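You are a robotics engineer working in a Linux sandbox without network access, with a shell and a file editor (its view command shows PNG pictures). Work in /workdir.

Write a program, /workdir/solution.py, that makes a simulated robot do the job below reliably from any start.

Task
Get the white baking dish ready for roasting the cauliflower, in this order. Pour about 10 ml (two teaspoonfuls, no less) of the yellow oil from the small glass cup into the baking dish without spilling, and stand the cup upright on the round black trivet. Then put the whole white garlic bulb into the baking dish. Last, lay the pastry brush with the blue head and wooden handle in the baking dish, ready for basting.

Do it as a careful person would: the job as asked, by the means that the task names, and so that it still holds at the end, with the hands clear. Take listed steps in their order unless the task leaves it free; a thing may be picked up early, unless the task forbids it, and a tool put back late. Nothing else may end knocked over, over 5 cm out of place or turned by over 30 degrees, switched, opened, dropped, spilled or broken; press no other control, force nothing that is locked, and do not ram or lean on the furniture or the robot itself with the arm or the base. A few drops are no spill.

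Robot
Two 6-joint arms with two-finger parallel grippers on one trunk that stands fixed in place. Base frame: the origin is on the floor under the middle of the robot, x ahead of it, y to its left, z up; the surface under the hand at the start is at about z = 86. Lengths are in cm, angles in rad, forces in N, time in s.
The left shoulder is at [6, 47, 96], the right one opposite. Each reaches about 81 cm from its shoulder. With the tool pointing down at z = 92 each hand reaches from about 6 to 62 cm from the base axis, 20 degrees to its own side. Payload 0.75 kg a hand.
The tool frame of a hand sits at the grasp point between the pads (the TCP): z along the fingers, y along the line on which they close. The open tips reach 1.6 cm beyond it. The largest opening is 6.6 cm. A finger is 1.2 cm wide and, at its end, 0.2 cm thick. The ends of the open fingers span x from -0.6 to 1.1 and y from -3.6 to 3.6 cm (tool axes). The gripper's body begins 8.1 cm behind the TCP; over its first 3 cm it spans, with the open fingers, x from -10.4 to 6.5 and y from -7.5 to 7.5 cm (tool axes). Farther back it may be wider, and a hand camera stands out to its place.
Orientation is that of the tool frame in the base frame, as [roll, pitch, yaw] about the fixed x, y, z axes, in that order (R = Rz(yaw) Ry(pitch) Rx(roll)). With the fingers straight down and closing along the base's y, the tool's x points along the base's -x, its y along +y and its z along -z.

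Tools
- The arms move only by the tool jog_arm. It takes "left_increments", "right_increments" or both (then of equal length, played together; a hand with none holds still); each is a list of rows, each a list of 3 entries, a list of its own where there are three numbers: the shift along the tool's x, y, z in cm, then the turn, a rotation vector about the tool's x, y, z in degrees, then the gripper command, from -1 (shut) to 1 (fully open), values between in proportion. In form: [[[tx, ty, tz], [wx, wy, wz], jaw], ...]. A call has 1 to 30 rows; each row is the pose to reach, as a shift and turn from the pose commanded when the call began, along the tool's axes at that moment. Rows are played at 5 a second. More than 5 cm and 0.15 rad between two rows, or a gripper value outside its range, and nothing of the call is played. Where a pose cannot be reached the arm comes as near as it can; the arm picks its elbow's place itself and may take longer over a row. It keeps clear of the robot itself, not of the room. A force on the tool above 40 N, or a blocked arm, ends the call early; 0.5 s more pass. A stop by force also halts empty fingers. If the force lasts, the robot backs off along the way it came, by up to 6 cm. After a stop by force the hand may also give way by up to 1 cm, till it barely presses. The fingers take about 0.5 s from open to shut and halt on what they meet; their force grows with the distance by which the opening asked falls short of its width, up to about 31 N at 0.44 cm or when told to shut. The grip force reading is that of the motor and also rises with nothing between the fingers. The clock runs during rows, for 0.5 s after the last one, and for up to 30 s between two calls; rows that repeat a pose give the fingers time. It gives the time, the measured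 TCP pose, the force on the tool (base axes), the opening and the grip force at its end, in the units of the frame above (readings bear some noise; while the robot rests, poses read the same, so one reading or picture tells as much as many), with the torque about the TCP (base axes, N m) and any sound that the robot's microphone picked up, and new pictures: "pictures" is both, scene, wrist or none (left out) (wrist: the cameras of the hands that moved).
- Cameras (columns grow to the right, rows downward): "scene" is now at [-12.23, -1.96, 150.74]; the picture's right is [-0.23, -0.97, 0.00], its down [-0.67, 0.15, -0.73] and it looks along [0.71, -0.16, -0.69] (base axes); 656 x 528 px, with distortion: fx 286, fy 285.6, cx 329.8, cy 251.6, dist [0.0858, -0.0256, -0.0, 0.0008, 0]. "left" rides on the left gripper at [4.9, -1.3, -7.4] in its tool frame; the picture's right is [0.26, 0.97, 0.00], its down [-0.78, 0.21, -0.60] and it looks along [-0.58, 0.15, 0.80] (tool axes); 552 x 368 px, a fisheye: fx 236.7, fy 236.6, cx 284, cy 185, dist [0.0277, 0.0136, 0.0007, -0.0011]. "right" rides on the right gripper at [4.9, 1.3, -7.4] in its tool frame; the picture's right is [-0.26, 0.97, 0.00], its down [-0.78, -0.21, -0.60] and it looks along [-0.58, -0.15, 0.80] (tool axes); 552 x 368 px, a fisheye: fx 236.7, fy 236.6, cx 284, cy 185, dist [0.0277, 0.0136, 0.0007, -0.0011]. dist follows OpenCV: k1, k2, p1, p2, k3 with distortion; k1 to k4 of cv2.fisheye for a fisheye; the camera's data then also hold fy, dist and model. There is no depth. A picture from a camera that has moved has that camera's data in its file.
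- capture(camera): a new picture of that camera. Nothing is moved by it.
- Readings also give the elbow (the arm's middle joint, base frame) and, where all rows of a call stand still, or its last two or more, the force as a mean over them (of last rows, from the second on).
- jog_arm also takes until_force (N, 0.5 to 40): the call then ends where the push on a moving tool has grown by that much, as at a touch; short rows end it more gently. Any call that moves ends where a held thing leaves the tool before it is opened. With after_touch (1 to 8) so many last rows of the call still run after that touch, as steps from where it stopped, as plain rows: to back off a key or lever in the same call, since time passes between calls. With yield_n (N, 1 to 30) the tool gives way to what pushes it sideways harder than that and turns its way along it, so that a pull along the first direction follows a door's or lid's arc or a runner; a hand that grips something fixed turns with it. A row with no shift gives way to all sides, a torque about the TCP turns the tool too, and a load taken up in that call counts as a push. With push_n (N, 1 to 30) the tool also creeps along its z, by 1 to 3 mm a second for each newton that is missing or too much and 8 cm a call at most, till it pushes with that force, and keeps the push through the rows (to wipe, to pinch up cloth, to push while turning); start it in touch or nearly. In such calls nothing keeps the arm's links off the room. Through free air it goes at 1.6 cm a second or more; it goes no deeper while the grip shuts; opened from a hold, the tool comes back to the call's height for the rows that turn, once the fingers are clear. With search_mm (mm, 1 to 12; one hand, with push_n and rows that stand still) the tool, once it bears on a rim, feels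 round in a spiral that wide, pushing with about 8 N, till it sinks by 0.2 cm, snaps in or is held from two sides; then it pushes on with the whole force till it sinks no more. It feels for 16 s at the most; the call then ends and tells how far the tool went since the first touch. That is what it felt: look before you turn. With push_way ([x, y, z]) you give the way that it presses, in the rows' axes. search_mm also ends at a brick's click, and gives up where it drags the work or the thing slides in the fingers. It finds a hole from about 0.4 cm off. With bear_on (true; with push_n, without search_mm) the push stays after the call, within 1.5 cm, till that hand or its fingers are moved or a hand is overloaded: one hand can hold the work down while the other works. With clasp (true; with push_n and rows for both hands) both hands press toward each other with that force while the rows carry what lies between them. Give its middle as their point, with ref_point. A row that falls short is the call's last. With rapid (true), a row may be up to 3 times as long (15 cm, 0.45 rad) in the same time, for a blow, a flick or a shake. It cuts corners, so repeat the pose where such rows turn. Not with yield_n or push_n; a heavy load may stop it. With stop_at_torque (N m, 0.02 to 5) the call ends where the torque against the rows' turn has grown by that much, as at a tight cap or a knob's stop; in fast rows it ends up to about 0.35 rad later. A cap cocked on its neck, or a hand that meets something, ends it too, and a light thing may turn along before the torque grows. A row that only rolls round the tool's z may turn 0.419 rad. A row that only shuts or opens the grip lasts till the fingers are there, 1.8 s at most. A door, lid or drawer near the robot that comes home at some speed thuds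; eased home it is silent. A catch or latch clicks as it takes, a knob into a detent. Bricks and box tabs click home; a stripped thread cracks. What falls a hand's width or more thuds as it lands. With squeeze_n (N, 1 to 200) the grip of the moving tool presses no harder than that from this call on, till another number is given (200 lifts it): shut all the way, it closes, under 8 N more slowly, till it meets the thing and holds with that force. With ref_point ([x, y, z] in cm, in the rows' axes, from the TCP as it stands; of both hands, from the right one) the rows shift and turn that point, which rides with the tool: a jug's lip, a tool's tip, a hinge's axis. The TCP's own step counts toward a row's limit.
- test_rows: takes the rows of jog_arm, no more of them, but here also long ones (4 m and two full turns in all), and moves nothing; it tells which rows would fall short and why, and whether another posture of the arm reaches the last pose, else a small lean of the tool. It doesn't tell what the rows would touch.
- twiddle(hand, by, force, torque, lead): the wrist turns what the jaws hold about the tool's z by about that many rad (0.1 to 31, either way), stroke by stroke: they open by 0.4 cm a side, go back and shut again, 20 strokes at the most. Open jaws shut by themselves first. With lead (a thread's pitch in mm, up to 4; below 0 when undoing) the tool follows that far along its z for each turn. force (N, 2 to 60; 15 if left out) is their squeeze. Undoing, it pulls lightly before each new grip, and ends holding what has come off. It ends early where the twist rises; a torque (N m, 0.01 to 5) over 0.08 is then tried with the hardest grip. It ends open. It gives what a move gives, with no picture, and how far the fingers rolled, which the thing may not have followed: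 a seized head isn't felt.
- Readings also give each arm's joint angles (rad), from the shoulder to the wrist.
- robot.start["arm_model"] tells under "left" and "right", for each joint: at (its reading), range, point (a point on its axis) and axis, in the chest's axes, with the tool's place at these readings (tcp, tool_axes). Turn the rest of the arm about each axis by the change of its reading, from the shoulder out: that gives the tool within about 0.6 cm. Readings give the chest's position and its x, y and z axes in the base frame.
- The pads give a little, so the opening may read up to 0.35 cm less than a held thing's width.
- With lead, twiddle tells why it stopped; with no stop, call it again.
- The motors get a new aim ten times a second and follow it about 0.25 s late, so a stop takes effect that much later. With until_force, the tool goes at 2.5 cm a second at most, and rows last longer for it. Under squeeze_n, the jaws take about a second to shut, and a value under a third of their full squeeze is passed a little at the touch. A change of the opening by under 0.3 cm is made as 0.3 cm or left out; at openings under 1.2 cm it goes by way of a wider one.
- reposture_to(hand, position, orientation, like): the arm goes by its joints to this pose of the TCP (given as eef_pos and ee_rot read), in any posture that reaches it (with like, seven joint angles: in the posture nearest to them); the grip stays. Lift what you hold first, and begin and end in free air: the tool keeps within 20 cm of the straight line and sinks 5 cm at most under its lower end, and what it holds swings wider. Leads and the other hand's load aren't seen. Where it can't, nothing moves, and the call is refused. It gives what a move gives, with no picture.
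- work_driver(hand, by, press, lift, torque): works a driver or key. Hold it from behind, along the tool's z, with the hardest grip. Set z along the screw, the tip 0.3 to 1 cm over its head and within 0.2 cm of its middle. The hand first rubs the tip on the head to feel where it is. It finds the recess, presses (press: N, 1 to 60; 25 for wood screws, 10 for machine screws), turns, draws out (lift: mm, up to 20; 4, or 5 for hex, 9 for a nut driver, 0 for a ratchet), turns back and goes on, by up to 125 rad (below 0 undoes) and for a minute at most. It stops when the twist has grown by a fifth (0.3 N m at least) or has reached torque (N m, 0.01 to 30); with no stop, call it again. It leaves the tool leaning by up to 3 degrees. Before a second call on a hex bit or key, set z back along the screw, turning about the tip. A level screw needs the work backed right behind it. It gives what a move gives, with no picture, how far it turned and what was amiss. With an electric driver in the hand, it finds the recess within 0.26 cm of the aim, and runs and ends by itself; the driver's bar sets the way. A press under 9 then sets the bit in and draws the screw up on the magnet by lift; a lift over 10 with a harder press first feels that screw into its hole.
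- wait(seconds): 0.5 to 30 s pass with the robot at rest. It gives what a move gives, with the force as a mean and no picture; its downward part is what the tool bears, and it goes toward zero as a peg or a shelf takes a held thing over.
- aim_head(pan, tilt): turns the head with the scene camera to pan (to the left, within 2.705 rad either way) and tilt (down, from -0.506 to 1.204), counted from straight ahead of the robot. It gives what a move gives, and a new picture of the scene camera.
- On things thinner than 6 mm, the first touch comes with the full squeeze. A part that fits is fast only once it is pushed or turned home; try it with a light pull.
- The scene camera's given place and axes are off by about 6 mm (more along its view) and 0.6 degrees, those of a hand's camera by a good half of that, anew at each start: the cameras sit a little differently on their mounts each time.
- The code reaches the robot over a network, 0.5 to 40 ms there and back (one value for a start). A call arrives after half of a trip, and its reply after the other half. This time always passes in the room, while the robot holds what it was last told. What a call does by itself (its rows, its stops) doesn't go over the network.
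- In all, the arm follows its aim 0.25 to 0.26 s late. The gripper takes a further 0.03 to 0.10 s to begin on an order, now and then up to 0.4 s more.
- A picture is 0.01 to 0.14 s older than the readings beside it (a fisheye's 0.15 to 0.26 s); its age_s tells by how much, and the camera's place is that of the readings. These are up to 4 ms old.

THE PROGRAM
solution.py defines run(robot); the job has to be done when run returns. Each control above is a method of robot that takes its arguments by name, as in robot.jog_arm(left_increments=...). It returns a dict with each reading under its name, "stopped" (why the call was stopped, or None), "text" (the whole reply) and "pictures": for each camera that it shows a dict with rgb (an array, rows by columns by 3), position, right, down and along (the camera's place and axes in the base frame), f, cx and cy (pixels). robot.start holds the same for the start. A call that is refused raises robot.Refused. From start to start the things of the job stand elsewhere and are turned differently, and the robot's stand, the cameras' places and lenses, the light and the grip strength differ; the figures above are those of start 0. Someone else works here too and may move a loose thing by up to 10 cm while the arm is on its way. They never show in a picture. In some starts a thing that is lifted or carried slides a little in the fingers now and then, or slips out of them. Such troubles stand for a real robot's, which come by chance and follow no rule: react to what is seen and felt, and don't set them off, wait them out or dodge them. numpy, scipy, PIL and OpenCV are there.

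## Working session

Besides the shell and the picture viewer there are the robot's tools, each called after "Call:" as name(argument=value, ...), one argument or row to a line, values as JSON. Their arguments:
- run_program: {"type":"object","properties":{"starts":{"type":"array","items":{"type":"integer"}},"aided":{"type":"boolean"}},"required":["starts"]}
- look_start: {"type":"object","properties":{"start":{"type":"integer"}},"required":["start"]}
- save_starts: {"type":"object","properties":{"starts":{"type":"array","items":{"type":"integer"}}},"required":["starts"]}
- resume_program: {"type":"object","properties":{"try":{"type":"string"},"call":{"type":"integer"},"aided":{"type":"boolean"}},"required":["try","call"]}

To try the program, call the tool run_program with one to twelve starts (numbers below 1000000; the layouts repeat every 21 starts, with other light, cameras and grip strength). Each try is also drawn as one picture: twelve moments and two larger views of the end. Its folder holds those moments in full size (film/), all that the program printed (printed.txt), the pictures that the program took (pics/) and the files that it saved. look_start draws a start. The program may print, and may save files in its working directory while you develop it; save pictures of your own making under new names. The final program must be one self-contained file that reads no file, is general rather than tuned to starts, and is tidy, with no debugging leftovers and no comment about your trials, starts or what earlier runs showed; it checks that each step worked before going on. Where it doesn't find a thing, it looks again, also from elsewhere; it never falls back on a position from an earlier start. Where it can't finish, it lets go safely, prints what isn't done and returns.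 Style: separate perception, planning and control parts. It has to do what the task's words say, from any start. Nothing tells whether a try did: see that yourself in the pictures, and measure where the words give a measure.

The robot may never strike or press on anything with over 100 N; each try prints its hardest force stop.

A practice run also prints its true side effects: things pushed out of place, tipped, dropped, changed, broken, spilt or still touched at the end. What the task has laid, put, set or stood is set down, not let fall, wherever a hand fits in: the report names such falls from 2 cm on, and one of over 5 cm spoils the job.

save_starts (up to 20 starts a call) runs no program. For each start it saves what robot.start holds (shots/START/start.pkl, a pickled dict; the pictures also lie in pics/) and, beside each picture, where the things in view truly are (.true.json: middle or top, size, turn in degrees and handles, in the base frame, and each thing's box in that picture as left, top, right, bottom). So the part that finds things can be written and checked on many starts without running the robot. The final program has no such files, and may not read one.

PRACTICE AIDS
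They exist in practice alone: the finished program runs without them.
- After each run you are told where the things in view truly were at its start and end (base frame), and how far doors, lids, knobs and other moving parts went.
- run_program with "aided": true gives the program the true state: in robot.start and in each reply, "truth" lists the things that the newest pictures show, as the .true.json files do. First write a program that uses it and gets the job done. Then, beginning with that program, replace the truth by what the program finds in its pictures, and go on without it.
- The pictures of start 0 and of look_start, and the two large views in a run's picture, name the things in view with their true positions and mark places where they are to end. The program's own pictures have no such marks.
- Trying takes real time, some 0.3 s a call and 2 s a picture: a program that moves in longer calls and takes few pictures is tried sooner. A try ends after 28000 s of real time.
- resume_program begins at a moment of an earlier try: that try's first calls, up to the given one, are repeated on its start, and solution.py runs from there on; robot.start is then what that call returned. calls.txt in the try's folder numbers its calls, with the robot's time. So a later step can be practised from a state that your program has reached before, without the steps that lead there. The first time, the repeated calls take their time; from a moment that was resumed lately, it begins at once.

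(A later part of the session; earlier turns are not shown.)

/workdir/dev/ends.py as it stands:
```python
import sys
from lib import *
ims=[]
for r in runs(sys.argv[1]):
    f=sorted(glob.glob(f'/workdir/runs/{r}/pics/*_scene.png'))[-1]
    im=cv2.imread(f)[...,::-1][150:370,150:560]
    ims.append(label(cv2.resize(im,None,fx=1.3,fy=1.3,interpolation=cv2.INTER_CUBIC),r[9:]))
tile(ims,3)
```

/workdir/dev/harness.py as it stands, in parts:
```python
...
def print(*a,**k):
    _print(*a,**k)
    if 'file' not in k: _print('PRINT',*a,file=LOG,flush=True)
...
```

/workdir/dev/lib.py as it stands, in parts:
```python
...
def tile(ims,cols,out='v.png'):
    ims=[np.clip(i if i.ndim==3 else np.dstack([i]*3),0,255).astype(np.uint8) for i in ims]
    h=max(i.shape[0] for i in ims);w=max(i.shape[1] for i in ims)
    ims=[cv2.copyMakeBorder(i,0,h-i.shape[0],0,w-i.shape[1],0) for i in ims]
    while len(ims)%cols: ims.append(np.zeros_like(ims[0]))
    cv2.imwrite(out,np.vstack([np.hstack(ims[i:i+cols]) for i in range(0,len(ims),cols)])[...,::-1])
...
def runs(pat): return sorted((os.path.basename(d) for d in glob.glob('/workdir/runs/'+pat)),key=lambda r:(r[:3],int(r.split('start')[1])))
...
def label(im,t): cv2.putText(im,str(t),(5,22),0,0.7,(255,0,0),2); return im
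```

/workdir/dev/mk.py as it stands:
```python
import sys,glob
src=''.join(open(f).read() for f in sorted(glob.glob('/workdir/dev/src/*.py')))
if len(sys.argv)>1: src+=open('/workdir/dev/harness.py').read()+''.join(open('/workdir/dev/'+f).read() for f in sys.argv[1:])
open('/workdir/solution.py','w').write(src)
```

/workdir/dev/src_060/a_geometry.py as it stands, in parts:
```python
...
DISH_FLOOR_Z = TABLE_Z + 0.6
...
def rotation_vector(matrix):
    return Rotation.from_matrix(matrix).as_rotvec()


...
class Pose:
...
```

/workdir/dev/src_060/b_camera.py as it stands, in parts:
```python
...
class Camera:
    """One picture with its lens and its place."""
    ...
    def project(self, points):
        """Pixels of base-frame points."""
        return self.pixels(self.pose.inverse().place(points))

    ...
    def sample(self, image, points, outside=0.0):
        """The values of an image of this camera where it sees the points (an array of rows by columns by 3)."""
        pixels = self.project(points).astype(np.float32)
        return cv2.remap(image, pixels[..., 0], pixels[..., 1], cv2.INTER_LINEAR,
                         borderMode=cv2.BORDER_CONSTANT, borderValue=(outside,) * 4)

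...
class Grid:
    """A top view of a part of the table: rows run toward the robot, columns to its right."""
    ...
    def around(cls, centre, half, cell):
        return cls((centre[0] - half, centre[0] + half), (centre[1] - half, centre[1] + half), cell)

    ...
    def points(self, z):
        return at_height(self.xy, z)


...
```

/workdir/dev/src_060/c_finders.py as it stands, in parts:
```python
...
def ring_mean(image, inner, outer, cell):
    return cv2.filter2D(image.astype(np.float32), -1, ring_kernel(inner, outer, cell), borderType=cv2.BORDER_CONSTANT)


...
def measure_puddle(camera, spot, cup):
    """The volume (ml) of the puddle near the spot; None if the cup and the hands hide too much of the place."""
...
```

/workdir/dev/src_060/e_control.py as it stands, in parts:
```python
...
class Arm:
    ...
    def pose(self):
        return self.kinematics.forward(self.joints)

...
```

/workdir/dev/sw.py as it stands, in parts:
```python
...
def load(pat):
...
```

Call:
resume_program(
  try="060_start630003",
  call=151,
)

```text
start 630003: the program ran to its end; ended at 288 s after 38 calls; force stops 0; side effects: garlic bulb is still touched; picture: runs/065_start630003/film.png
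truly, at the start (base frame, cm): glass oil cup middle [73.1, -24.3, 88.2], turned -148.0 degrees; baking dish middle [37.9, -0.7, 88.7], turned -86.0 degrees; trivet middle [54.7, -42.9, 86.9], turned -177.0 degrees; garlic bulb middle [38.2, -35.4, 88.6], turned 175.0 degrees; pastry brush middle [46.8, 27.6, 86.6], turned -155.0 degrees; hot plate dial middle [59.4, 50.5, 89.2], turned to -0.0 degrees (shut 0.0, open -240.0); seasoning dish middle [58.2, -26.9, 87.2], turned -91.0 degrees; pepper dish middle [58.8, -14.8, 87.2], turned -90.0 degrees; salt dish middle [59.0, -4.0, 87.2], turned -91.0 degrees
truly, at the end (base frame, cm): glass oil cup middle [54.9, -42.8, 90.0], turned -147.0 degrees; baking dish middle [38.2, -0.7, 88.7], turned -88.0 degrees; trivet middle [54.7, -42.9, 86.9], turned -177.0 degrees; garlic bulb middle [32.5, -56.5, 112.2], turned 132.0 degrees; pastry brush middle [46.8, 27.6, 86.6], turned -155.0 degrees; hot plate dial middle [59.4, 50.5, 89.2], turned to -0.0 degrees (shut 0.0, open -240.0); teaspoon middle [57.5, -63.0, 86.7], turned -86.0 degrees; steel pot middle [73.5, 53.5, 99.9], turned -90.0 degrees
truly, parts that move: hot plate dial turns from 0 (shut) to -240 (open) degrees: -0 at the start, -0 to -0 on the way, -0 at the end
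[37.54375 -1.50625 86.     ] [26.94264029  2.21752134 90.        ] 271.5
0.85
```

```bash
cd /workdir/dev; cp final_060.py ../solution.py; python - <<'E'
from lib import *
ims=[]
for r in ('064','065'):
    d=f'/workdir/runs/{r}_start630003/'
    for n in ('s02_away','s08_tilt25','s09_end'):
        ims.append(label(cv2.resize(cv2.imread(d+n+'.png')[220:340,220:400,::-1],None,fx=2.4,fy=2.4),r+' '+n))
    ims.append(label(cv2.resize(cv2.imread(d+'w06_tilt15.png')[100:260,312:552,::-1],None,fx=1.8,fy=1.8),r+' tilt15'))
    im=cv2.imread(d+'s09_end.png')[240:310,250:370].astype(float); y=(im[...,1]-im[...,0]); print(r,(y>35).sum(),y[y>35].mean())
tile(ims,4)
E
```

```text
064 400 91.87
065 378 95.12433862433862
```

View /workdir/dev/v.png

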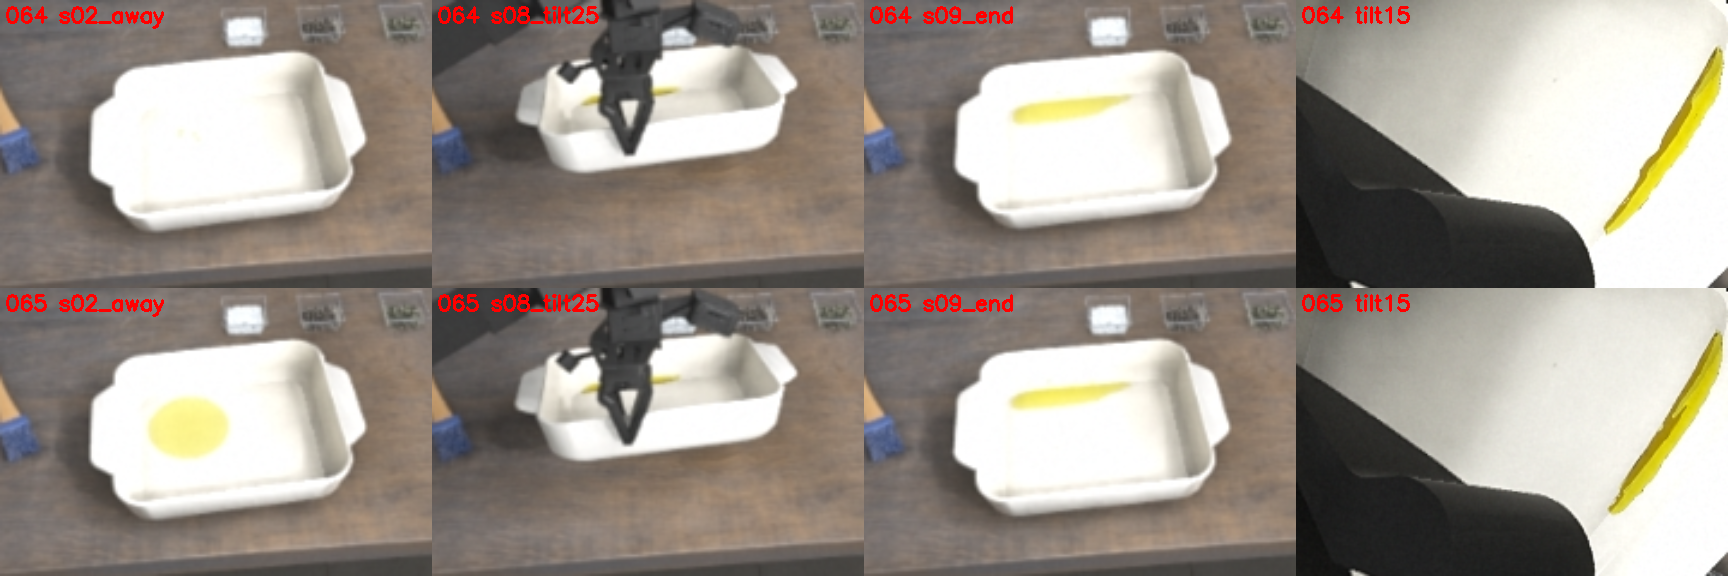

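```bash
cd /workdir/dev; ls -t pud*.py lev.py marg.py | head -3; cat pud9.py; echo ------; cat lev.py | head -40; cat ../runs/060_start630012/pics/131_left.json; grep -n "class Pour" -A45 src/d_planning.py; grep -n "class Camera" -A30 src/b_camera.py
```

```text
marg.py
pud9.py
pud8.py
import pickle,numpy as np
np.set_printoptions(precision=3,suppress=True)
D=pickle.load(open('/tmp/edges.pkl','rb')); print(len(D))
V={'ms':lambda e:np.mean(e**2),'med':lambda e:np.median(e)**2,'clip':lambda e:np.mean(np.clip(e,np.median(e)-.4,np.median(e)+.4)**2)}
for n,f in V.items():
    g=lambda e:np.nan if e is None else f(e)
    A=np.array([[g(e) for e in row] for r,row,off in D]); O=np.array([[g(e) for e in off] for r,row,off in D]); B=np.array([V['ms'](row[0]) for r,row,off in D])
    print(n,'left/ms',np.nanpercentile(A[:,0]/B,[0,5,50,95,100]))
    for j in (1,2): print('   cam',j,np.nanpercentile(A[:,j]/A[:,0],[25,50,75,95,100]))
    print('   wrong mask',np.nanpercentile(O/A[:,:1],[0,5,50,95,99,100]))
------
from pud2 import *
run='025_start15'; R=records(run); F={f[1] for f in finds(run)}; last={**st}; ims=[]
for n,name,tag,kw,rep in R:
    last={**last,**rep}
    if name=='capture' and kw['camera']=='left' and n not in F:
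        v=viewof(last,'left'); c=v[1]; c.pose=cal.true_pose(*v)
        t=[truth(r[4],'glass oil cup') for r in R if r[0]==n+1][0]; ce=np.array(t['centre'])
        d=ce-c.pose.position; print(n,ce,d,np.linalg.norm(d)); d[2]=0; d/=np.linalg.norm(d); s=np.cross(d,UP)
        u=np.arange(-5,5,.0125); z=np.arange(3.2,-3.2,-.0125)
        P=ce+u[None,:,None]*s+z[:,None,None]*UP
        px=c.project(P).astype(np.float32); im=cv2.remap(c.rgb,px[...,0],px[...,1],cv2.INTER_CUBIC); im=np.clip(im,0,255).astype(np.uint8).copy()
        for k in np.arange(-3,3.1,.5):
            y=int((3.2-k)/.0125); cv2.line(im,(0,y),(30,y),(255,0,0),1); cv2.line(im,(395,y),(405,y),(255,0,0),1); cv2.line(im,(770,y),(800,y),(255,0,0),1); cv2.putText(im,'%.1f'%k,(32,y+4),0,.45,(255,0,0),1)
        for k in range(-4,5): x=int((k+5)/.0125); cv2.line(im,(x,495),(x,512),(255,0,0),1)
        ims.append(im)
tile(ims,2)
{"position": [42.63, 19.43, 113.92], "right": [0.9229, 0.3745, -0.0888], "down": [0.2876, -0.5179, 0.8057], "along": [0.2558, -0.7692, -0.5857], "f": 236.7, "cx": 284.0, "cy": 185.0, "fy": 236.6, "dist": [0.0277, 0.0136, 0.0007, -0.0011], "model": "fisheye", "age_s": 0.207}179:class Pour:
180-    """A way to tip the cup with its lip low over one spot in the dish, so that nothing splashes."""
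181-    dish: Pose
182-    corner: tuple
183-    yaw: float  # where the fingers point
184-    twist: float  # how far the lip lies ahead of the wall that is opposite the pinch
185-
186-    @property
187-    def spot(self):
188-        return spot_in(self.dish, self.corner, PUDDLE_SPOT)
189-
190-    def tool(self, held, tilt, least_z=DISH_FLOOR_Z + 1.9):
191-        """The lowest pose at this tilt that keeps the cup and the hand above least_z and off the dish's walls."""
192-        tipped = turn("z", self.yaw + self.twist) @ turn("x", tilt)
193-        cup = Pose(self.spot + CUP_RADIUS * tipped[:, 1], tipped @ turn("z", -self.twist))
194-        tool = cup @ held.inverse()
195-        points = np.r_[cup.place(cup_surface()), tool.place(HAND_OUTLINE)]
196-        floors = np.interp(inside_dish(self.dish, points), [2.0, 3.7], [DISH_RIM_Z + 0.8, DISH_FLOOR_Z])
197-        return raised(tool, (np.maximum(floors, least_z) - points[:, 2]).max())
198-
199-    def hover(self, held):
200-        """The pose with the cup upright over the dish, and out of the way of a look at the puddle."""
201-        return self.tool(held, 0, TABLE_Z + LIFT).shifted(-6 * heading(self.yaw))
202-
203-    def lip_height(self, held, tilt):
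204-        return (self.tool(held, tilt) @ held).position[2] - CUP_RADIUS * math.sin(math.radians(tilt)) - DISH_FLOOR_Z
205-
206-    def hidden_share(self, held, eye):
207-        """How much of the full puddle's edge the cup, the hand and the dish's wall hide from an eye."""
208-        tool, edge = self.tool(held, POURING_TILTS[1]), self.spot + circle(4.2, 24)
209-        rays = (eye - edge) / np.linalg.norm(eye - edge, axis=1, keepdims=True)
210-        middles = np.r_[tool.place(HAND_BALLS[:, :3]), (tool @ held).place([[0, 0, -1.5]])]
211-        misses = np.linalg.norm(np.cross(middles[:, None] - edge, rays), axis=-1)
212-        over_wall = edge + rays * (DISH_RIM_Z - DISH_FLOOR_Z) / rays[:, 2:]
213-        blocked = (misses < np.r_[HAND_BALLS[:, 3], CUP_RADIUS][:, None]).any(0)
214-        return (blocked | (inside_dish(self.dish, over_wall) < 1)).mean()
215-
216-
217-def watching_pose(spot, yaw, dip=42.0, distance=29.0):
218-    """The left tool's pose from which its camera sees the spot just beside the open fingers."""
219-    axes = downward(yaw, 72 - dip)
220-    eye = spot - distance * (math.cos(math.radians(dip)) * heading(yaw) - math.sin(math.radians(dip)) * UP)
221-    return Pose(eye - axes @ LEFT_EYE, axes)
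222-
223-
224-def plan_pour(kinematics, joints, held, dish, corners):
10:class Camera:
11-    """One picture with its lens and its place."""
12-
13-    def __init__(self, picture):
14-        self.rgb = np.asarray(picture["rgb"])[..., :3].astype(np.float32)
15-        self.reported = Pose(np.array(picture["position"], float),
16-                             orthonormal(np.array([picture["right"], picture["down"], picture["along"]]).T))
17-        self.pose = self.reported
18-        self.focal = np.array([picture["f"], picture.get("fy", picture["f"])])
19-        self.centre = np.array([picture["cx"], picture["cy"]])
20-        self.dist = np.array(picture.get("dist", np.zeros(5)), float)
21-        self.fisheye = picture.get("model") == "fisheye"
22-
23-    def project(self, points):
24-        """Pixels of base-frame points."""
25-        return self.pixels(self.pose.inverse().place(points))
26-
27-    def pixels(self, points):
28-        """Pixels of points in the camera's own frame; those that the lens cannot see land outside the picture."""
29-        x, y, z = np.moveaxis(points, -1, 0)
30-        k, radius = self.dist, np.hypot(x, y) + 1e-9
31-        angle = np.arctan2(radius, z)
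32-        if self.fisheye:
33-            a2 = angle ** 2
34-            scale = angle * (1 + a2 * (k[0] + a2 * (k[1] + a2 * (k[2] + a2 * k[3])))) / radius
35-            u, v = x * scale, y * scale
36-        else:
37-            a, b = x / np.maximum(z, 1e-3), y / np.maximum(z, 1e-3)
38-            r2 = a * a + b * b
39-            gain = 1 + r2 * (k[0] + r2 * (k[1] + r2 * k[4]))
40-            u = a * gain + 2 * k[2] * a * b + k[3] * (r2 + 2 * a * a)
```

```bash
cd /workdir/dev; cat > steps.py <<'E'
from lib import *
import re,warnings
warnings.filterwarnings('ignore')
def cam(d,n,c):
    j=json.load(open(d+f'{n:03d}_{c}.json')); j['rgb']=cv2.imread(d+f'{n:03d}_{c}.png')[...,::-1]; return Camera(j)
far=Pose(np.array([0,0,300.]),np.eye(3))
for pat in sys.argv[1:]:
  for r in runs(pat):
    d=f'/workdir/runs/{r}/pics/'
    nums=[(int(f[:3]),f[4:-4]) for f in sorted(os.listdir(d)) if f.endswith('png')]; S=set(nums)
    L=[n for n,c in nums if c=='left' and (n+1,'scene') in S and (n+2,'right') in S and n>10]
    c=cam(d,L[-1],'left'); g=Grid.around(np.array([40,0,86.]),28,0.25); P=g.points(DISH_FLOOR_Z+.1)
    y=c.sample(np.where(c.black,0,c.yellow)*(c.bright>0.45),P); y=((y>0.15)&(y<0.55)).astype(np.float32)
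    sc=ring_mean(y,0,3.6,g.cell)-0.8*ring_mean(y,4.8,6.5,g.cell); spot=P.reshape(-1,3)[sc.argmax()]
    R0=cam(d,L[0]+2,'right').pose.axes
    T=[28+np.degrees(np.linalg.norm(rotation_vector(cam(d,n+2,'right').pose.axes@R0.T))) for n in L]
    V=[measure_puddle(cam(d,n,'left'),spot,far) or 0 for n in L]
    m=re.search(r'about ([\d.]+)',open(f'/workdir/runs/{r}/printed.txt').read())
    print(r[9:],m.group(1),' '.join(f'{t:.1f}:{v:.1f}' for t,v in list(zip(T,V))[-7:]))
E
python steps.py '060_*' '054_*'
```

```text
630001 13.1 37.2:1.9 40.1:1.7 42.8:1.9 45.9:0.8 49.3:4.5 52.3:10.3 53.0:12.4
630002 10.9 33.8:0.0 36.7:1.7 40.0:1.5 43.3:1.7 45.5:2.0 49.0:6.9 50.7:10.3
630003 11.5 40.0:0.1 43.0:0.8 45.6:0.8 49.3:3.9 52.1:8.5 52.7:9.2 53.4:10.1
630004 11.1 33.9:0.4 36.9:0.0 40.0:0.0 42.8:0.1 46.2:1.6 48.7:4.9 51.8:8.4
630005 11.0 40.4:0.0 43.0:0.0 46.3:0.2 49.4:3.3 52.5:6.9 54.2:10.3 55.4:11.3
630006 11.0 40.2:0.0 43.5:0.0 46.5:0.1 49.1:0.4 52.6:5.6 54.7:9.1 55.8:10.3
630007 12.0 43.0:0.0 46.0:0.2 48.8:3.3 52.0:7.3 54.1:9.4 55.7:12.1 56.6:13.3
630008 11.5 42.9:0.0 45.9:0.0 48.7:0.2 52.0:4.1 54.8:6.3 57.0:7.6 58.1:9.8
630009 11.8 43.3:0.0 45.9:0.0 49.3:0.7 51.8:3.6 54.9:6.0 56.8:7.5 57.8:8.9
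630010 12.0 40.3:0.0 42.9:0.0 45.8:0.0 48.9:0.0 51.7:0.2 54.6:0.2 55.9:0.2
630011 12.4 42.8:0.0 46.3:0.1 49.2:0.8 52.1:4.1 54.8:5.6 57.8:9.5 58.5:11.7
630012 11.7 46.1:6.0 49.2:6.5 52.3:3.1 55.2:8.6 57.1:9.9 58.1:11.1 58.7:12.2
520014 11.4 40.4:0.3 43.4:0.2 46.3:0.2 49.4:1.6 52.4:6.3 55.3:10.8 56.3:11.8
520015 12.1 34.2:8.9 37.0:8.9 40.1:8.7 43.1:9.0 45.8:8.5 49.2:7.4 51.0:1.1
520016 11.0 39.9:0.2 42.5:0.1 46.2:0.7 48.9:2.7 51.6:7.0 54.2:10.0 55.3:11.6
520017 12.4 40.2:0.0 42.8:0.0 46.1:0.2 49.0:1.1 52.1:4.9 55.0:10.0 55.7:11.4
520018 11.4 36.9:0.2 40.1:0.2 43.2:0.5 45.9:0.3 49.2:5.0 52.1:9.4 53.0:11.6
520019 11.0 48.8:6.1 51.8:5.2 55.1:7.7 56.3:4.7 57.5:4.5 58.4:4.4 59.0:4.3
520020 11.3 43.0:0.0 46.3:0.1 49.2:1.9 52.1:7.1 54.9:11.7 56.0:13.0 56.5:13.1
520021 11.1 40.2:0.0 42.9:0.0 45.7:1.8 48.9:4.8 51.7:7.9 52.8:9.3 53.8:9.8
520022 11.0 40.2:0.0 43.2:0.0 46.3:0.1 49.6:2.6 52.1:6.3 55.2:9.8 56.4:11.5
520023 11.9 37.2:0.0 40.2:0.0 43.2:0.0 46.2:0.2 49.3:0.3 52.5:0.2 53.6:8.2
520024 12.8 39.8:1.0 43.0:1.0 46.0:1.2 49.3:3.7 51.9:7.1 54.1:8.8 55.6:11.6
520025 12.0 40.0:1.4 43.0:0.3 45.8:0.6 49.2:5.0 51.7:8.6 52.9:10.0 54.1:11.3
```

```bash
cd /workdir/dev; cat > steps2.py <<'E'
from lib import *
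exec(open('steps.py').read().split('for pat')[0])
ims=[]
for r in sys.argv[1:]:
    d=f'/workdir/runs/{r}/pics/'
    nums=[(int(f[:3]),f[4:-4]) for f in sorted(os.listdir(d)) if f.endswith('png')]; S=set(nums)
    L=[n for n,c in nums if c=='left' and (n+1,'scene') in S and (n+2,'right') in S and n>10]
    c=cam(d,L[-1],'left'); g=Grid.around(np.array([40,0,86.]),28,0.25); P=g.points(DISH_FLOOR_Z+.1)
    y=c.sample(np.where(c.black,0,c.yellow)*(c.bright>0.45),P); y=((y>0.15)&(y<0.55)).astype(np.float32)
    sc=ring_mean(y,0,3.6,g.cell)-0.8*ring_mean(y,4.8,6.5,g.cell); spot=P.reshape(-1,3)[sc.argmax()]
    R0=cam(d,L[0]+2,'right').pose.axes
    G=Grid.around(spot,7,0.0625).points(DISH_FLOOR_Z+.1)
    for n in L[-7:]:
        t=28+np.degrees(np.linalg.norm(rotation_vector(cam(d,n+2,'right').pose.axes@R0.T)))
        c=cam(d,n,'left'); px=c.project(G).astype(np.float32)
        im=np.clip(cv2.remap(c.rgb,px[...,0],px[...,1],cv2.INTER_CUBIC),0,255).astype(np.uint8).copy()
        cv2.line(im,(10,215),(10+int(8.2/.0625),215),(255,0,0),2)
        ims.append(label(im,f'{r[-2:]} {t:.1f}'))
tile(ims,7)
E
python steps2.py 060_start630012 060_start630003 060_start630007 060_start630008 060_start630009 060_start630001
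```

```text
(no output)
```

View /workdir/dev/v.png

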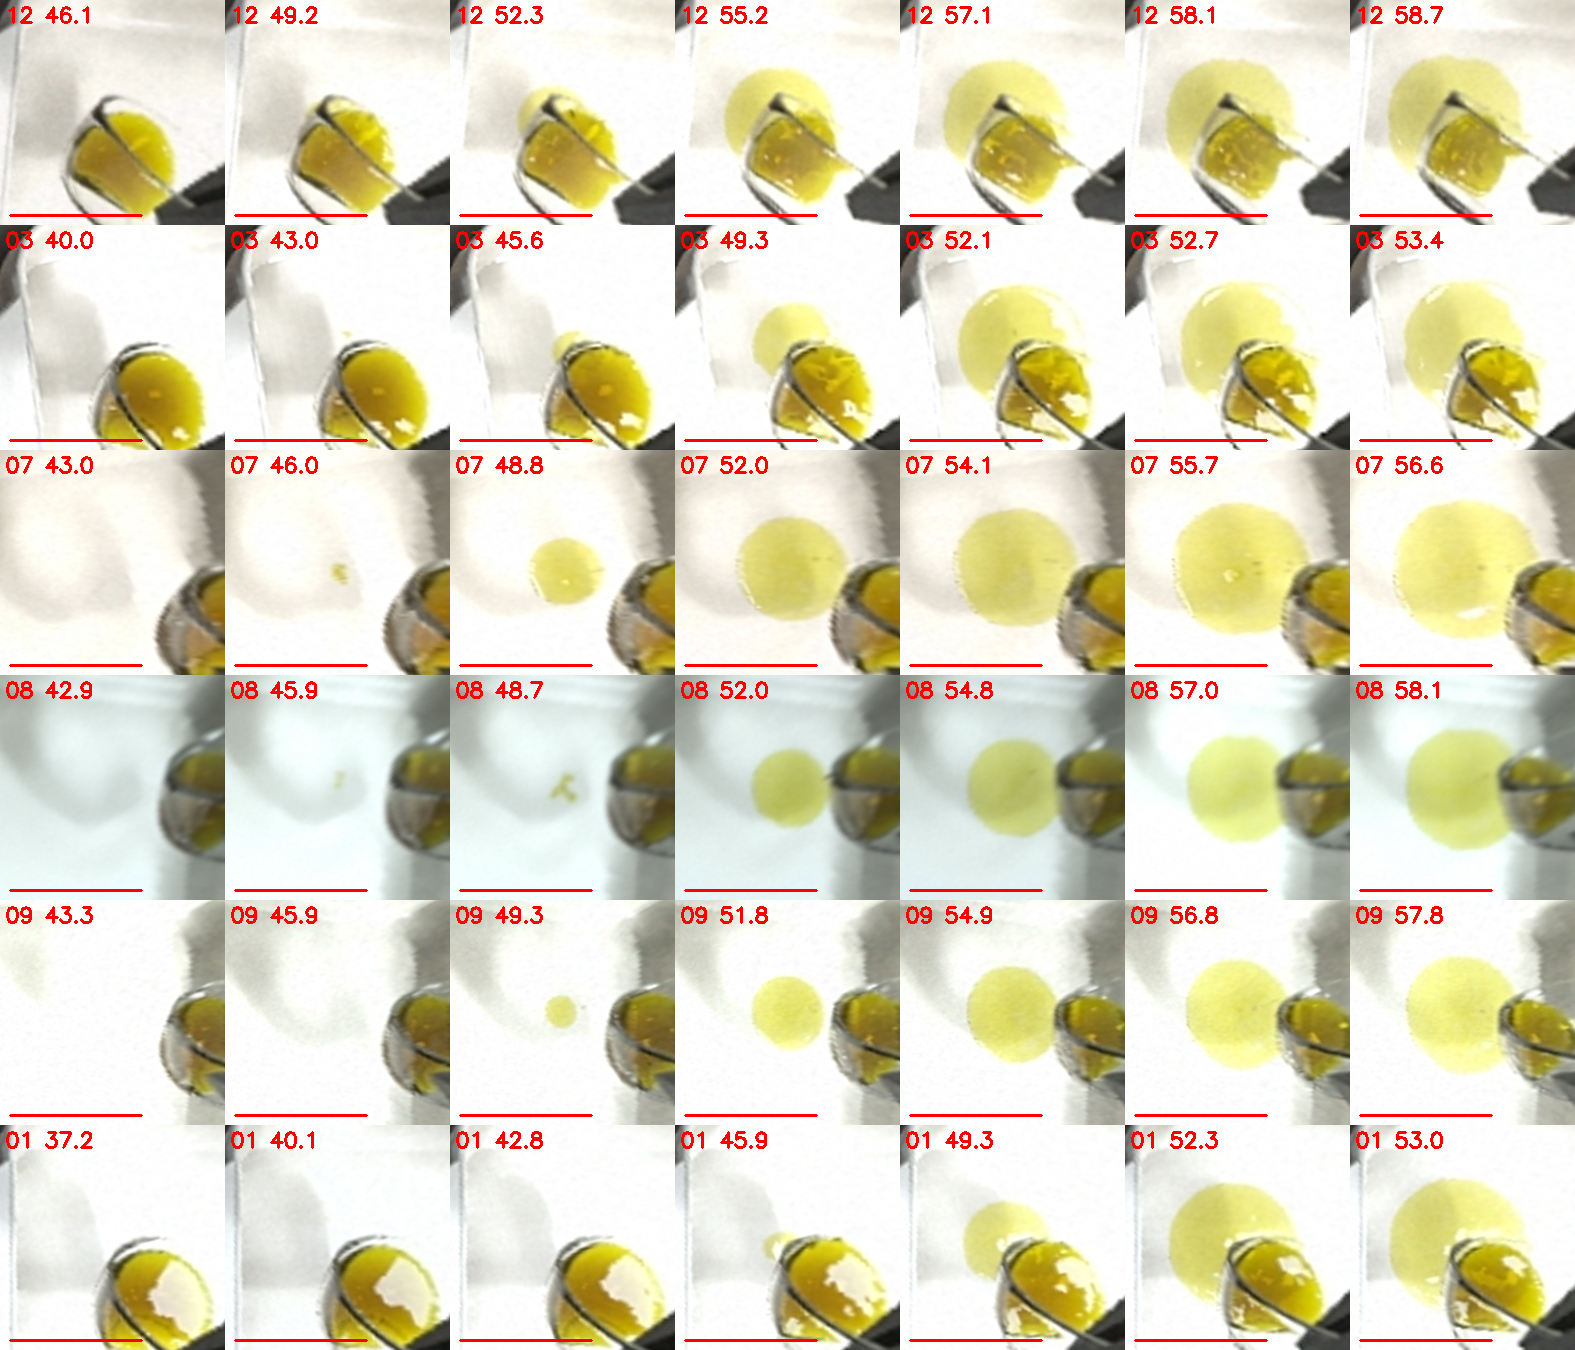

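```bash
cd /workdir/dev; python mk.py; cmp ../solution.py final_060.py && echo same
```

```text
same
```

Call:
run_program(
  starts=[630013,630014,630015,630016,630017,630018,630019,630020,630021,630022,630023,630024],
)

```text
start 630013: the program ran to its end; ended at 279 s after 176 calls; force stops 0; side effects: none; picture: runs/066_start630013/film.png
truly, at the start (base frame, cm): glass oil cup middle [74.8, -22.3, 88.2], turned 58.0 degrees; baking dish middle [38.0, -1.0, 88.7], turned -90.0 degrees; trivet middle [38.8, -41.4, 86.9], turned 154.0 degrees; garlic bulb middle [38.0, -24.3, 88.6], turned 14.0 degrees; pastry brush middle [48.7, 21.8, 86.6], turned 166.0 degrees; seasoning dish middle [58.2, -21.8, 87.2], turned -91.0 degrees; salt dish middle [59.0, 1.0, 87.2], turned -91.0 degrees; pepper dish middle [58.8, -9.8, 87.2], turned -90.0 degrees
truly, at the end (base frame, cm): glass oil cup middle [39.3, -41.4, 90.0], turned 94.0 degrees; baking dish middle [38.0, -1.0, 88.7], turned -90.0 degrees; trivet middle [38.8, -41.4, 86.9], turned 154.0 degrees; garlic bulb middle [41.0, -6.7, 89.2], turned 27.0 degrees; pastry brush middle [33.3, -1.4, 87.2], turned 89.0 degrees; hot plate dial middle [59.4, 55.5, 89.2], turned to -0.0 degrees (shut 0.0, open -240.0); teaspoon middle [57.5, -58.0, 86.7], turned -86.0 degrees; steel pot middle [73.5, 58.5, 99.9], turned -90.0 degrees; whisk middle [68.0, -71.5, 88.3], turned 2.0 degrees
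truly, parts that move: hot plate dial turns from 0 (shut) to -240 (open) degrees: -0 at the start, -0 to -0 on the way, -0 at the end
Poured about 12.1 ml.
Done.

start 630014: the program ran to its end; ended at 287 s after 186 calls; force stops 1, the hardest at 40 N; side effects: none; picture: runs/066_start630014/film.png
truly, at the start (base frame, cm): glass oil cup middle [79.3, -28.6, 88.2], turned 169.0 degrees; baking dish middle [43.0, -6.0, 88.7], turned -90.0 degrees; trivet middle [55.8, -42.8, 86.9], turned 82.0 degrees; garlic bulb middle [34.0, -36.9, 88.6], turned -95.0 degrees; pastry brush middle [37.1, 20.7, 86.6], turned -38.0 degrees; hot plate dial middle [64.4, 50.5, 89.2], turned to -0.0 degrees (shut 0.0, open -240.0); seasoning dish middle [63.2, -26.9, 87.2], turned -91.0 degrees; pepper dish middle [63.8, -14.8, 87.2], turned -90.0 degrees; steel pot middle [78.5, 53.5, 99.9], turned -90.0 degrees; hot plate middle [78.4, 53.5, 89.7], turned -90.0 degrees
truly, at the end (base frame, cm): glass oil cup middle [56.3, -42.8, 90.0], turned 140.0 degrees; baking dish middle [43.0, -6.0, 88.7], turned -90.0 degrees; trivet middle [55.8, -42.8, 86.9], turned 82.0 degrees; garlic bulb middle [47.0, -11.6, 89.2], turned -74.0 degrees; pastry brush middle [38.8, -5.9, 87.2], turned -93.0 degrees; hot plate dial middle [64.4, 50.5, 89.2], turned to -0.0 degrees (shut 0.0, open -240.0); teaspoon middle [62.5, -63.0, 86.7], turned -86.0 degrees
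truly, parts that move: hot plate dial turns from 0 (shut) to -240 (open) degrees: -0 at the start, -0 to -0 on the way, -0 at the end
Poured about 11.4 ml.
Setback: the brush is no longer where it was.
Done.

start 630015: the program ran to its end; ended at 311 s after 206 calls; force stops 0; side effects: none; picture: runs/066_start630015/film.png
truly, at the start (base frame, cm): glass oil cup middle [66.6, -20.1, 88.2], turned 88.0 degrees; baking dish middle [37.3, -4.0, 88.7], turned -179.0 degrees; trivet middle [32.9, -43.5, 86.9], turned -135.0 degrees; garlic bulb middle [33.4, -24.8, 88.6], turned 71.0 degrees; pastry brush middle [39.1, 24.6, 86.6], turned 133.0 degrees; seasoning dish middle [58.2, -21.9, 87.2], turned -91.0 degrees; salt dish middle [59.0, 1.0, 87.2], turned -91.0 degrees; pepper dish middle [58.8, -9.8, 87.2], turned -90.0 degrees
truly, at the end (base frame, cm): glass oil cup middle [33.3, -43.5, 90.0], turned 32.0 degrees; baking dish middle [37.3, -4.0, 88.7], turned -179.0 degrees; trivet middle [32.9, -43.5, 86.9], turned -135.0 degrees; garlic bulb middle [31.5, -7.5, 89.2], turned 91.0 degrees; pastry brush middle [37.2, 0.2, 87.2], turned 177.0 degrees; hot plate dial middle [59.4, 55.5, 89.2], turned to -0.0 degrees (shut 0.0, open -240.0); teaspoon middle [57.5, -58.0, 86.7], turned -86.0 degrees; steel pot middle [73.5, 58.5, 99.9], turned -90.0 degrees; whisk middle [68.0, -71.5, 88.3], turned 2.0 degrees; hot plate middle [73.4, 58.5, 89.7], turned -90.0 degrees
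truly, parts that move: hot plate dial turns from 0 (shut) to -240 (open) degrees: -0 at the start, -0 to -0 on the way, -0 at the end
Poured about 13.1 ml.
Setback: the left hand lost what it held.
Done.

start 630016: the program ran to its end; ended at 274 s after 171 calls; force stops 0; side effects: none; picture: runs/066_start630016/film.png
truly, at the start (base frame, cm): glass oil cup middle [69.1, -18.2, 88.2], turned -83.0 degrees; baking dish middle [37.0, 3.0, 88.7], turned -83.0 degrees; trivet middle [31.5, -34.7, 86.9], turned -12.0 degrees; garlic bulb middle [32.3, -18.6, 88.6], turned -110.0 degrees; pastry brush middle [35.1, 34.5, 86.6], turned 74.0 degrees; seasoning dish middle [58.2, -16.9, 87.2], turned -91.0 degrees; salt dish middle [59.0, 6.0, 87.2], turned -91.0 degrees; pepper dish middle [58.8, -4.8, 87.2], turned -90.0 degrees
truly, at the end (base frame, cm): glass oil cup middle [32.0, -34.5, 90.0], turned -135.0 degrees; baking dish middle [37.0, 3.0, 88.7], turned -83.0 degrees; trivet middle [31.5, -34.7, 86.9], turned -12.0 degrees; garlic bulb middle [41.1, -2.4, 89.2], turned -104.0 degrees; pastry brush middle [32.1, 2.2, 87.2], turned 94.0 degrees; hot plate dial middle [59.4, 60.5, 89.2], turned to -0.0 degrees (shut 0.0, open -240.0); teaspoon middle [57.5, -53.0, 86.7], turned -86.0 degrees; whisk middle [68.0, -66.5, 88.3], turned 2.0 degrees; steel pot middle [73.5, 63.5, 99.9], turned -90.0 degrees
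truly, parts that move: hot plate dial turns from 0 (shut) to -240 (open) degrees: -0 at the start, -0 to -0 on the way, -0 at the end
Poured about 11.0 ml.
Done.

start 630017: the program ran to its end; ended at 276 s after 181 calls; force stops 0; side effects: none; picture: runs/066_start630017/film.png
truly, at the start (base frame, cm): glass oil cup middle [69.6, -21.9, 88.2], turned 53.0 degrees; baking dish middle [36.2, 0.2, 88.7], turned -106.0 degrees; trivet middle [32.3, -42.0, 86.9], turned -128.0 degrees; garlic bulb middle [42.5, -23.4, 88.6], turned -31.0 degrees; pastry brush middle [37.6, 25.2, 86.6], turned -176.0 degrees; hot plate dial middle [59.4, 55.5, 89.2], turned to -0.0 degrees (shut 0.0, open -240.0); steel pot middle [73.5, 58.5, 99.9], turned -90.0 degrees; hot plate middle [73.4, 58.5, 89.7], turned -90.0 degrees; teaspoon middle [57.5, -58.0, 86.7], turned -86.0 degrees
truly, at the end (base frame, cm): glass oil cup middle [32.5, -42.1, 90.0], turned -14.0 degrees; baking dish middle [36.2, 0.2, 88.7], turned -106.0 degrees; trivet middle [32.3, -42.0, 86.9], turned -128.0 degrees; garlic bulb middle [37.5, -6.7, 89.2], turned -12.0 degrees; pastry brush middle [31.8, 1.1, 87.2], turned 75.0 degrees; hot plate dial middle [59.4, 55.5, 89.2], turned to -0.0 degrees (shut 0.0, open -240.0); teaspoon middle [57.5, -58.0, 86.7], turned -86.0 degrees; steel pot middle [73.5, 58.5, 99.9], turned -90.0 degrees; whisk middle [68.0, -71.5, 88.3], turned 2.0 degrees
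truly, parts that move: hot plate dial turns from 0 (shut) to -240 (open) degrees: -0 at the start, -0 to -0 on the way, -0 at the end
Poured about 12.5 ml.
Done.

start 630018: the program ran to its end; ended at 284 s after 177 calls; force stops 0; side effects: none; picture: runs/066_start630018/film.png
truly, at the start (base frame, cm): glass oil cup middle [79.2, -24.2, 88.2], turned -17.0 degrees; baking dish middle [39.2, -10.1, 88.7], turned 99.0 degrees; trivet middle [59.8, -42.4, 86.9], turned -84.0 degrees; garlic bulb middle [42.3, -36.9, 88.6], turned 171.0 degrees; pastry brush middle [50.9, 26.5, 86.6], turned 103.0 degrees; hot plate dial middle [64.4, 50.5, 89.2], turned to -0.0 degrees (shut 0.0, open -240.0)
truly, at the end (base frame, cm): glass oil cup middle [60.3, -42.3, 90.0], turned -29.0 degrees; baking dish middle [39.2, -10.1, 88.7], turned 99.0 degrees; trivet middle [59.8, -42.4, 86.9], turned -84.0 degrees; garlic bulb middle [35.0, -4.7, 89.2], turned -149.0 degrees; pastry brush middle [43.6, -9.9, 87.2], turned 99.0 degrees; hot plate dial middle [64.4, 50.5, 89.2], turned to -0.0 degrees (shut 0.0, open -240.0); teaspoon middle [62.5, -63.0, 86.7], turned -86.0 degrees
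truly, parts that move: hot plate dial turns from 0 (shut) to -240 (open) degrees: -0 at the start, -0 to -0 on the way, -0 at the end
Poured about 11.3 ml.
Done.

start 630019: the program ran to its end; ended at 286 s after 186 calls; force stops 0; side effects: none; picture: runs/066_start630019/film.png
truly, at the start (base frame, cm): glass oil cup middle [68.0, -27.0, 88.2], turned -26.0 degrees; baking dish middle [38.6, -11.2, 88.7], turned 1.0 degrees; trivet middle [40.0, -48.2, 86.9], turned -27.0 degrees; garlic bulb middle [29.5, -28.8, 88.6], turned 68.0 degrees; pastry brush middle [51.3, 18.1, 86.6], turned 171.0 degrees; hot plate dial middle [59.4, 50.5, 89.2], turned to -0.0 degrees (shut 0.0, open -240.0); seasoning dish middle [58.2, -26.9, 87.2], turned -91.0 degrees; steel pot middle [73.5, 53.5, 99.9], turned -90.0 degrees; pepper dish middle [58.8, -14.8, 87.2], turned -90.0 degrees; hot plate middle [73.4, 53.5, 89.7], turned -90.0 degrees
truly, at the end (base frame, cm): glass oil cup middle [40.6, -48.4, 90.0], turned -40.0 degrees; baking dish middle [38.5, -11.0, 88.7], turned 1.0 degrees; trivet middle [40.0, -48.2, 86.9], turned -27.0 degrees; garlic bulb middle [32.2, -14.3, 89.2], turned 87.0 degrees; pastry brush middle [38.5, -6.8, 87.2], turned 180.0 degrees; hot plate dial middle [59.4, 50.5, 89.2], turned to -0.0 degrees (shut 0.0, open -240.0); teaspoon middle [57.5, -63.0, 86.7], turned -86.0 degrees; steel pot middle [73.5, 53.5, 99.9], turned -90.0 degrees
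truly, parts that move: hot plate dial turns from 0 (shut) to -240 (open) degrees: -0 at the start, -0 to -0 on the way, -0 at the end
Poured about 11.1 ml.
Setback: the brush is no longer where it was.
Done.

start 630020: the program ran to its end; ended at 270 s after 173 calls; force stops 0; side effects: none; picture: runs/066_start630020/film.png
truly, at the start (base frame, cm): glass oil cup middle [67.1, -15.8, 88.2], turned 178.0 degrees; baking dish middle [36.3, 2.3, 88.7], turned -167.0 degrees; trivet middle [48.9, -36.4, 86.9], turned 173.0 degrees; garlic bulb middle [30.0, -20.8, 88.6], turned -27.0 degrees; pastry brush middle [48.2, 24.9, 86.6], turned -8.0 degrees; seasoning dish middle [58.2, -21.8, 87.2], turned -91.0 degrees; pepper dish middle [58.8, -9.8, 87.2], turned -90.0 degrees; salt dish middle [59.0, 1.0, 87.2], turned -91.0 degrees
truly, at the end (base frame, cm): glass oil cup middle [49.6, -36.2, 90.0], turned 175.0 degrees; baking dish middle [36.3, 2.3, 88.7], turned -167.0 degrees; trivet middle [48.9, -36.4, 86.9], turned 173.0 degrees; garlic bulb middle [31.0, -2.3, 89.2], turned -13.0 degrees; pastry brush middle [34.8, 6.3, 87.2], turned 12.0 degrees; hot plate dial middle [59.4, 55.5, 89.2], turned to -0.0 degrees (shut 0.0, open -240.0); teaspoon middle [57.5, -58.0, 86.7], turned -86.0 degrees; steel pot middle [73.5, 58.5, 99.9], turned -90.0 degrees; whisk middle [68.0, -71.5, 88.3], turned 2.0 degrees
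truly, parts that move: hot plate dial turns from 0 (shut) to -240 (open) degrees: -0 at the start, -0 to -0 on the way, -0 at the end
Poured about 11.8 ml.
Done.

start 630021: the program ran to its end; ended at 285 s after 183 calls; force stops 0; side effects: none; picture: runs/066_start630021/film.png
truly, at the start (base frame, cm): glass oil cup middle [78.0, -29.3, 88.2], turned 175.0 degrees; baking dish middle [35.4, -1.8, 88.7], turned -171.0 degrees; trivet middle [35.0, -48.8, 86.9], turned 35.0 degrees; garlic bulb middle [34.1, -29.1, 88.6], turned 96.0 degrees; pastry brush middle [46.0, 23.8, 86.6], turned -42.0 degrees; seasoning dish middle [58.2, -26.8, 87.2], turned -91.0 degrees; pepper dish middle [58.8, -14.8, 87.2], turned -90.0 degrees; salt dish middle [59.0, -4.0, 87.2], turned -91.0 degrees
truly, at the end (base frame, cm): glass oil cup middle [35.6, -49.1, 90.0], turned 119.0 degrees; baking dish middle [35.4, -1.8, 88.7], turned -171.0 degrees; trivet middle [35.0, -48.8, 86.9], turned 35.0 degrees; garlic bulb middle [29.9, -6.0, 89.2], turned 123.0 degrees; pastry brush middle [34.6, 2.8, 87.2], turned 9.0 degrees; hot plate dial middle [59.4, 50.5, 89.2], turned to -0.0 degrees (shut 0.0, open -240.0); teaspoon middle [57.5, -63.0, 86.7], turned -86.0 degrees; steel pot middle [73.5, 53.5, 99.9], turned -90.0 degrees; hot plate middle [73.4, 53.5, 89.7], turned -90.0 degrees
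truly, parts that move: hot plate dial turns from 0 (shut) to -240 (open) degrees: -0 at the start, -0 to -0 on the way, -0 at the end
Poured about 12.3 ml.
Done.

start 630022: the program ran to its end; ended at 284 s after 186 calls; force stops 0; side effects: none; picture: runs/066_start630022/film.png
truly, at the start (base frame, cm): glass oil cup middle [75.5, -28.5, 88.2], turned 64.0 degrees; baking dish middle [38.0, -6.0, 88.7], turned -90.0 degrees; trivet middle [54.5, -41.7, 86.9], turned 79.0 degrees; garlic bulb middle [38.2, -35.6, 88.6], turned -128.0 degrees; pastry brush middle [40.0, 20.0, 86.6], turned -10.0 degrees; hot plate dial middle [59.4, 50.5, 89.2], turned to -0.0 degrees (shut 0.0, open -240.0); seasoning dish middle [58.2, -26.8, 87.2], turned -91.0 degrees; steel pot middle [73.5, 53.5, 99.9], turned -90.0 degrees; pepper dish middle [58.8, -14.8, 87.2], turned -90.0 degrees; hot plate middle [73.4, 53.5, 89.7], turned -90.0 degrees
truly, at the end (base frame, cm): glass oil cup middle [55.1, -41.7, 90.0], turned 54.0 degrees; baking dish middle [38.0, -6.0, 88.7], turned -90.0 degrees; trivet middle [54.5, -41.7, 86.9], turned 79.0 degrees; garlic bulb middle [41.2, -11.8, 89.2], turned -103.0 degrees; pastry brush middle [33.6, -6.1, 87.2], turned 88.0 degrees; hot plate dial middle [59.4, 50.5, 89.2], turned to -0.0 degrees (shut 0.0, open -240.0); teaspoon middle [57.5, -63.0, 86.7], turned -86.0 degrees; steel pot middle [73.5, 53.5, 99.9], turned -90.0 degrees
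truly, parts that move: hot plate dial turns from 0 (shut) to -240 (open) degrees: -0 at the start, -0 to -0 on the way, -0 at the end
Poured about 11.0 ml.
Done.

start 630023: the program ran to its end; ended at 264 s after 166 calls; force stops 0; side effects: none; picture: runs/066_start630023/film.png
truly, at the start (base frame, cm): glass oil cup middle [73.3, -22.0, 88.2], turned -168.0 degrees; baking dish middle [33.3, -1.5, 88.7], turned -101.0 degrees; trivet middle [39.5, -45.3, 86.9], turned -45.0 degrees; garlic bulb middle [37.6, -23.1, 88.6], turned -83.0 degrees; pastry brush middle [39.5, 22.9, 86.6], turned -163.0 degrees; hot plate dial middle [59.4, 55.5, 89.2], turned to -0.0 degrees (shut 0.0, open -240.0); steel pot middle [73.5, 58.5, 99.9], turned -90.0 degrees; seasoning dish middle [58.2, -21.8, 87.2], turned -91.0 degrees; pepper dish middle [58.8, -9.8, 87.2], turned -90.0 degrees; hot plate middle [73.4, 58.5, 89.7], turned -90.0 degrees; salt dish middle [59.0, 1.0, 87.2], turned -91.0 degrees
truly, at the end (base frame, cm): glass oil cup middle [40.1, -45.2, 90.0], turned -138.0 degrees; baking dish middle [33.3, -1.5, 88.7], turned -101.0 degrees; trivet middle [39.5, -45.3, 86.9], turned -45.0 degrees; garlic bulb middle [35.0, -8.0, 89.2], turned -83.0 degrees; pastry brush middle [28.6, -1.1, 87.2], turned 80.0 degrees; hot plate dial middle [59.4, 55.5, 89.2], turned to -0.0 degrees (shut 0.0, open -240.0); teaspoon middle [57.5, -58.0, 86.7], turned -86.0 degrees; steel pot middle [73.5, 58.5, 99.9], turned -90.0 degrees; whisk middle [68.0, -71.5, 88.3], turned 2.0 degrees
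truly, parts that move: hot plate dial turns from 0 (shut) to -240 (open) degrees: -0 at the start, -0 to -0 on the way, -0 at the end
Poured about 11.3 ml.
Done.

start 630024: the program ran to its end; ended at 297 s after 187 calls; force stops 0; side effects: none; picture: runs/066_start630024/film.png
truly, at the start (base frame, cm): glass oil cup middle [73.1, -24.3, 88.2], turned -148.0 degrees; baking dish middle [37.9, -0.7, 88.7], turned -86.0 degrees; trivet middle [54.7, -42.9, 86.9], turned -177.0 degrees; garlic bulb middle [38.2, -35.4, 88.6], turned 175.0 degrees; pastry brush middle [46.8, 27.6, 86.6], turned -155.0 degrees; seasoning dish middle [58.2, -26.8, 87.2], turned -91.0 degrees; salt dish middle [59.0, -4.0, 87.2], turned -91.0 degrees; pepper dish middle [58.8, -14.8, 87.2], turned -90.0 degrees
truly, at the end (base frame, cm): glass oil cup middle [54.9, -42.9, 90.0], turned -143.0 degrees; baking dish middle [37.9, -0.7, 88.7], turned -86.0 degrees; trivet middle [54.7, -42.9, 86.9], turned -177.0 degrees; garlic bulb middle [41.3, -6.6, 89.2], turned -157.0 degrees; pastry brush middle [33.1, -1.4, 87.2], turned 94.0 degrees; hot plate dial middle [59.4, 50.5, 89.2], turned to -0.0 degrees (shut 0.0, open -240.0); teaspoon middle [57.5, -63.0, 86.7], turned -86.0 degrees; steel pot middle [73.5, 53.5, 99.9], turned -90.0 degrees; hot plate middle [73.4, 53.5, 89.7], turned -90.0 degrees
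truly, parts that move: hot plate dial turns from 0 (shut) to -240 (open) degrees: -0 at the start, -0 to -0 on the way, -0 at the end
Poured about 11.7 ml.
Done.
```

```bash
cd /workdir/dev; python ends.py '066_*'; cp v.png v2.png; grep -n -i "stop\|force" ../runs/066_start630014/calls.txt | head; cat ../runs/066_start630014/printed.txt; tail -45 ../runs/066_start630014/calls.txt | tr '\n' ';'; python - <<'E'
from lib import *
ims=[]
for r,k in (('066_start630015',12),('066_start630014',8)):
    d=f'/workdir/runs/{r}/pics/'
    fs=[f for f in sorted(os.listdir(d)) if f.endswith('png')]
    L=[f for f in fs if int(f[:3])>150 and 'right' not in f]
    i=[j for j,f in enumerate(L) if 'left' in f][0]
    print(L[i:])
    L=L[i:]
    sel=[L[int(round(j))] for j in np.linspace(0,len(L)-1,k)]
    for f in sel:
        im=cv2.imread(d+f)[...,::-1]
        im=cv2.resize(im[150:350,150:450] if 'scene' in f else im,(414,276),interpolation=cv2.INTER_AREA)
        ims.append(label(im,r[-2:]+' '+f[:-4]))
tile(ims,4)
E
```

```text
Poured about 11.4 ml.
Setback: the brush is no longer where it was.
Done.
142 207.9 s capture;143 210.2 s jog_arm;144 212.8 s jog_arm;145 215.5 s jog_arm;146 219.8 s jog_arm;147 219.9 s capture;148 222.8 s jog_arm;149 222.8 s capture;150 225.2 s jog_arm;151 226.9 s jog_arm;152 229.8 s jog_arm;153 234.2 s jog_arm;154 234.2 s capture;155 234.5 s capture;156 234.6 s capture;157 234.8 s capture;158 238.9 s jog_arm;159 240.8 s jog_arm;160 240.8 s capture;161 242.9 s jog_arm;162 242.9 s capture;163 246.0 s jog_arm;164 249.4 s jog_arm;165 249.4 s capture;166 249.6 s capture;167 254.1 s jog_arm;168 256.0 s jog_arm;169 256.0 s capture;170 258.3 s jog_arm;171 258.4 s capture;172 260.7 s jog_arm;173 263.0 s jog_arm;174 264.8 s jog_arm;175 267.5 s jog_arm;176 267.5 s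 capture;177 271.7 s jog_arm;178 271.8 s capture;179 274.5 s jog_arm;180 274.5 s capture;181 277.1 s jog_arm;182 278.6 s jog_arm;183 281.5 s jog_arm;184 286.2 s jog_arm;185 286.2 s capture;186 286.6 s capture;['181_left.png', '185_left.png', '190_left.png', '196_scene.png', '197_scene.png', '198_scene.png', '199_scene.png', '200_scene.png', '201_scene.png', '202_scene.png', '203_scene.png', '204_scene.png', '207_left.png', '210_left.png', '215_left.png', '217_scene.png', '219_scene.png', '224_scene.png', '225_scene.png']
['176_left.png', '178_left.png', '182_scene.png', '183_scene.png', '186_left.png', '188_left.png', '194_left.png', '196_scene.png', '198_scene.png', '203_scene.png', '204_scene.png']
```

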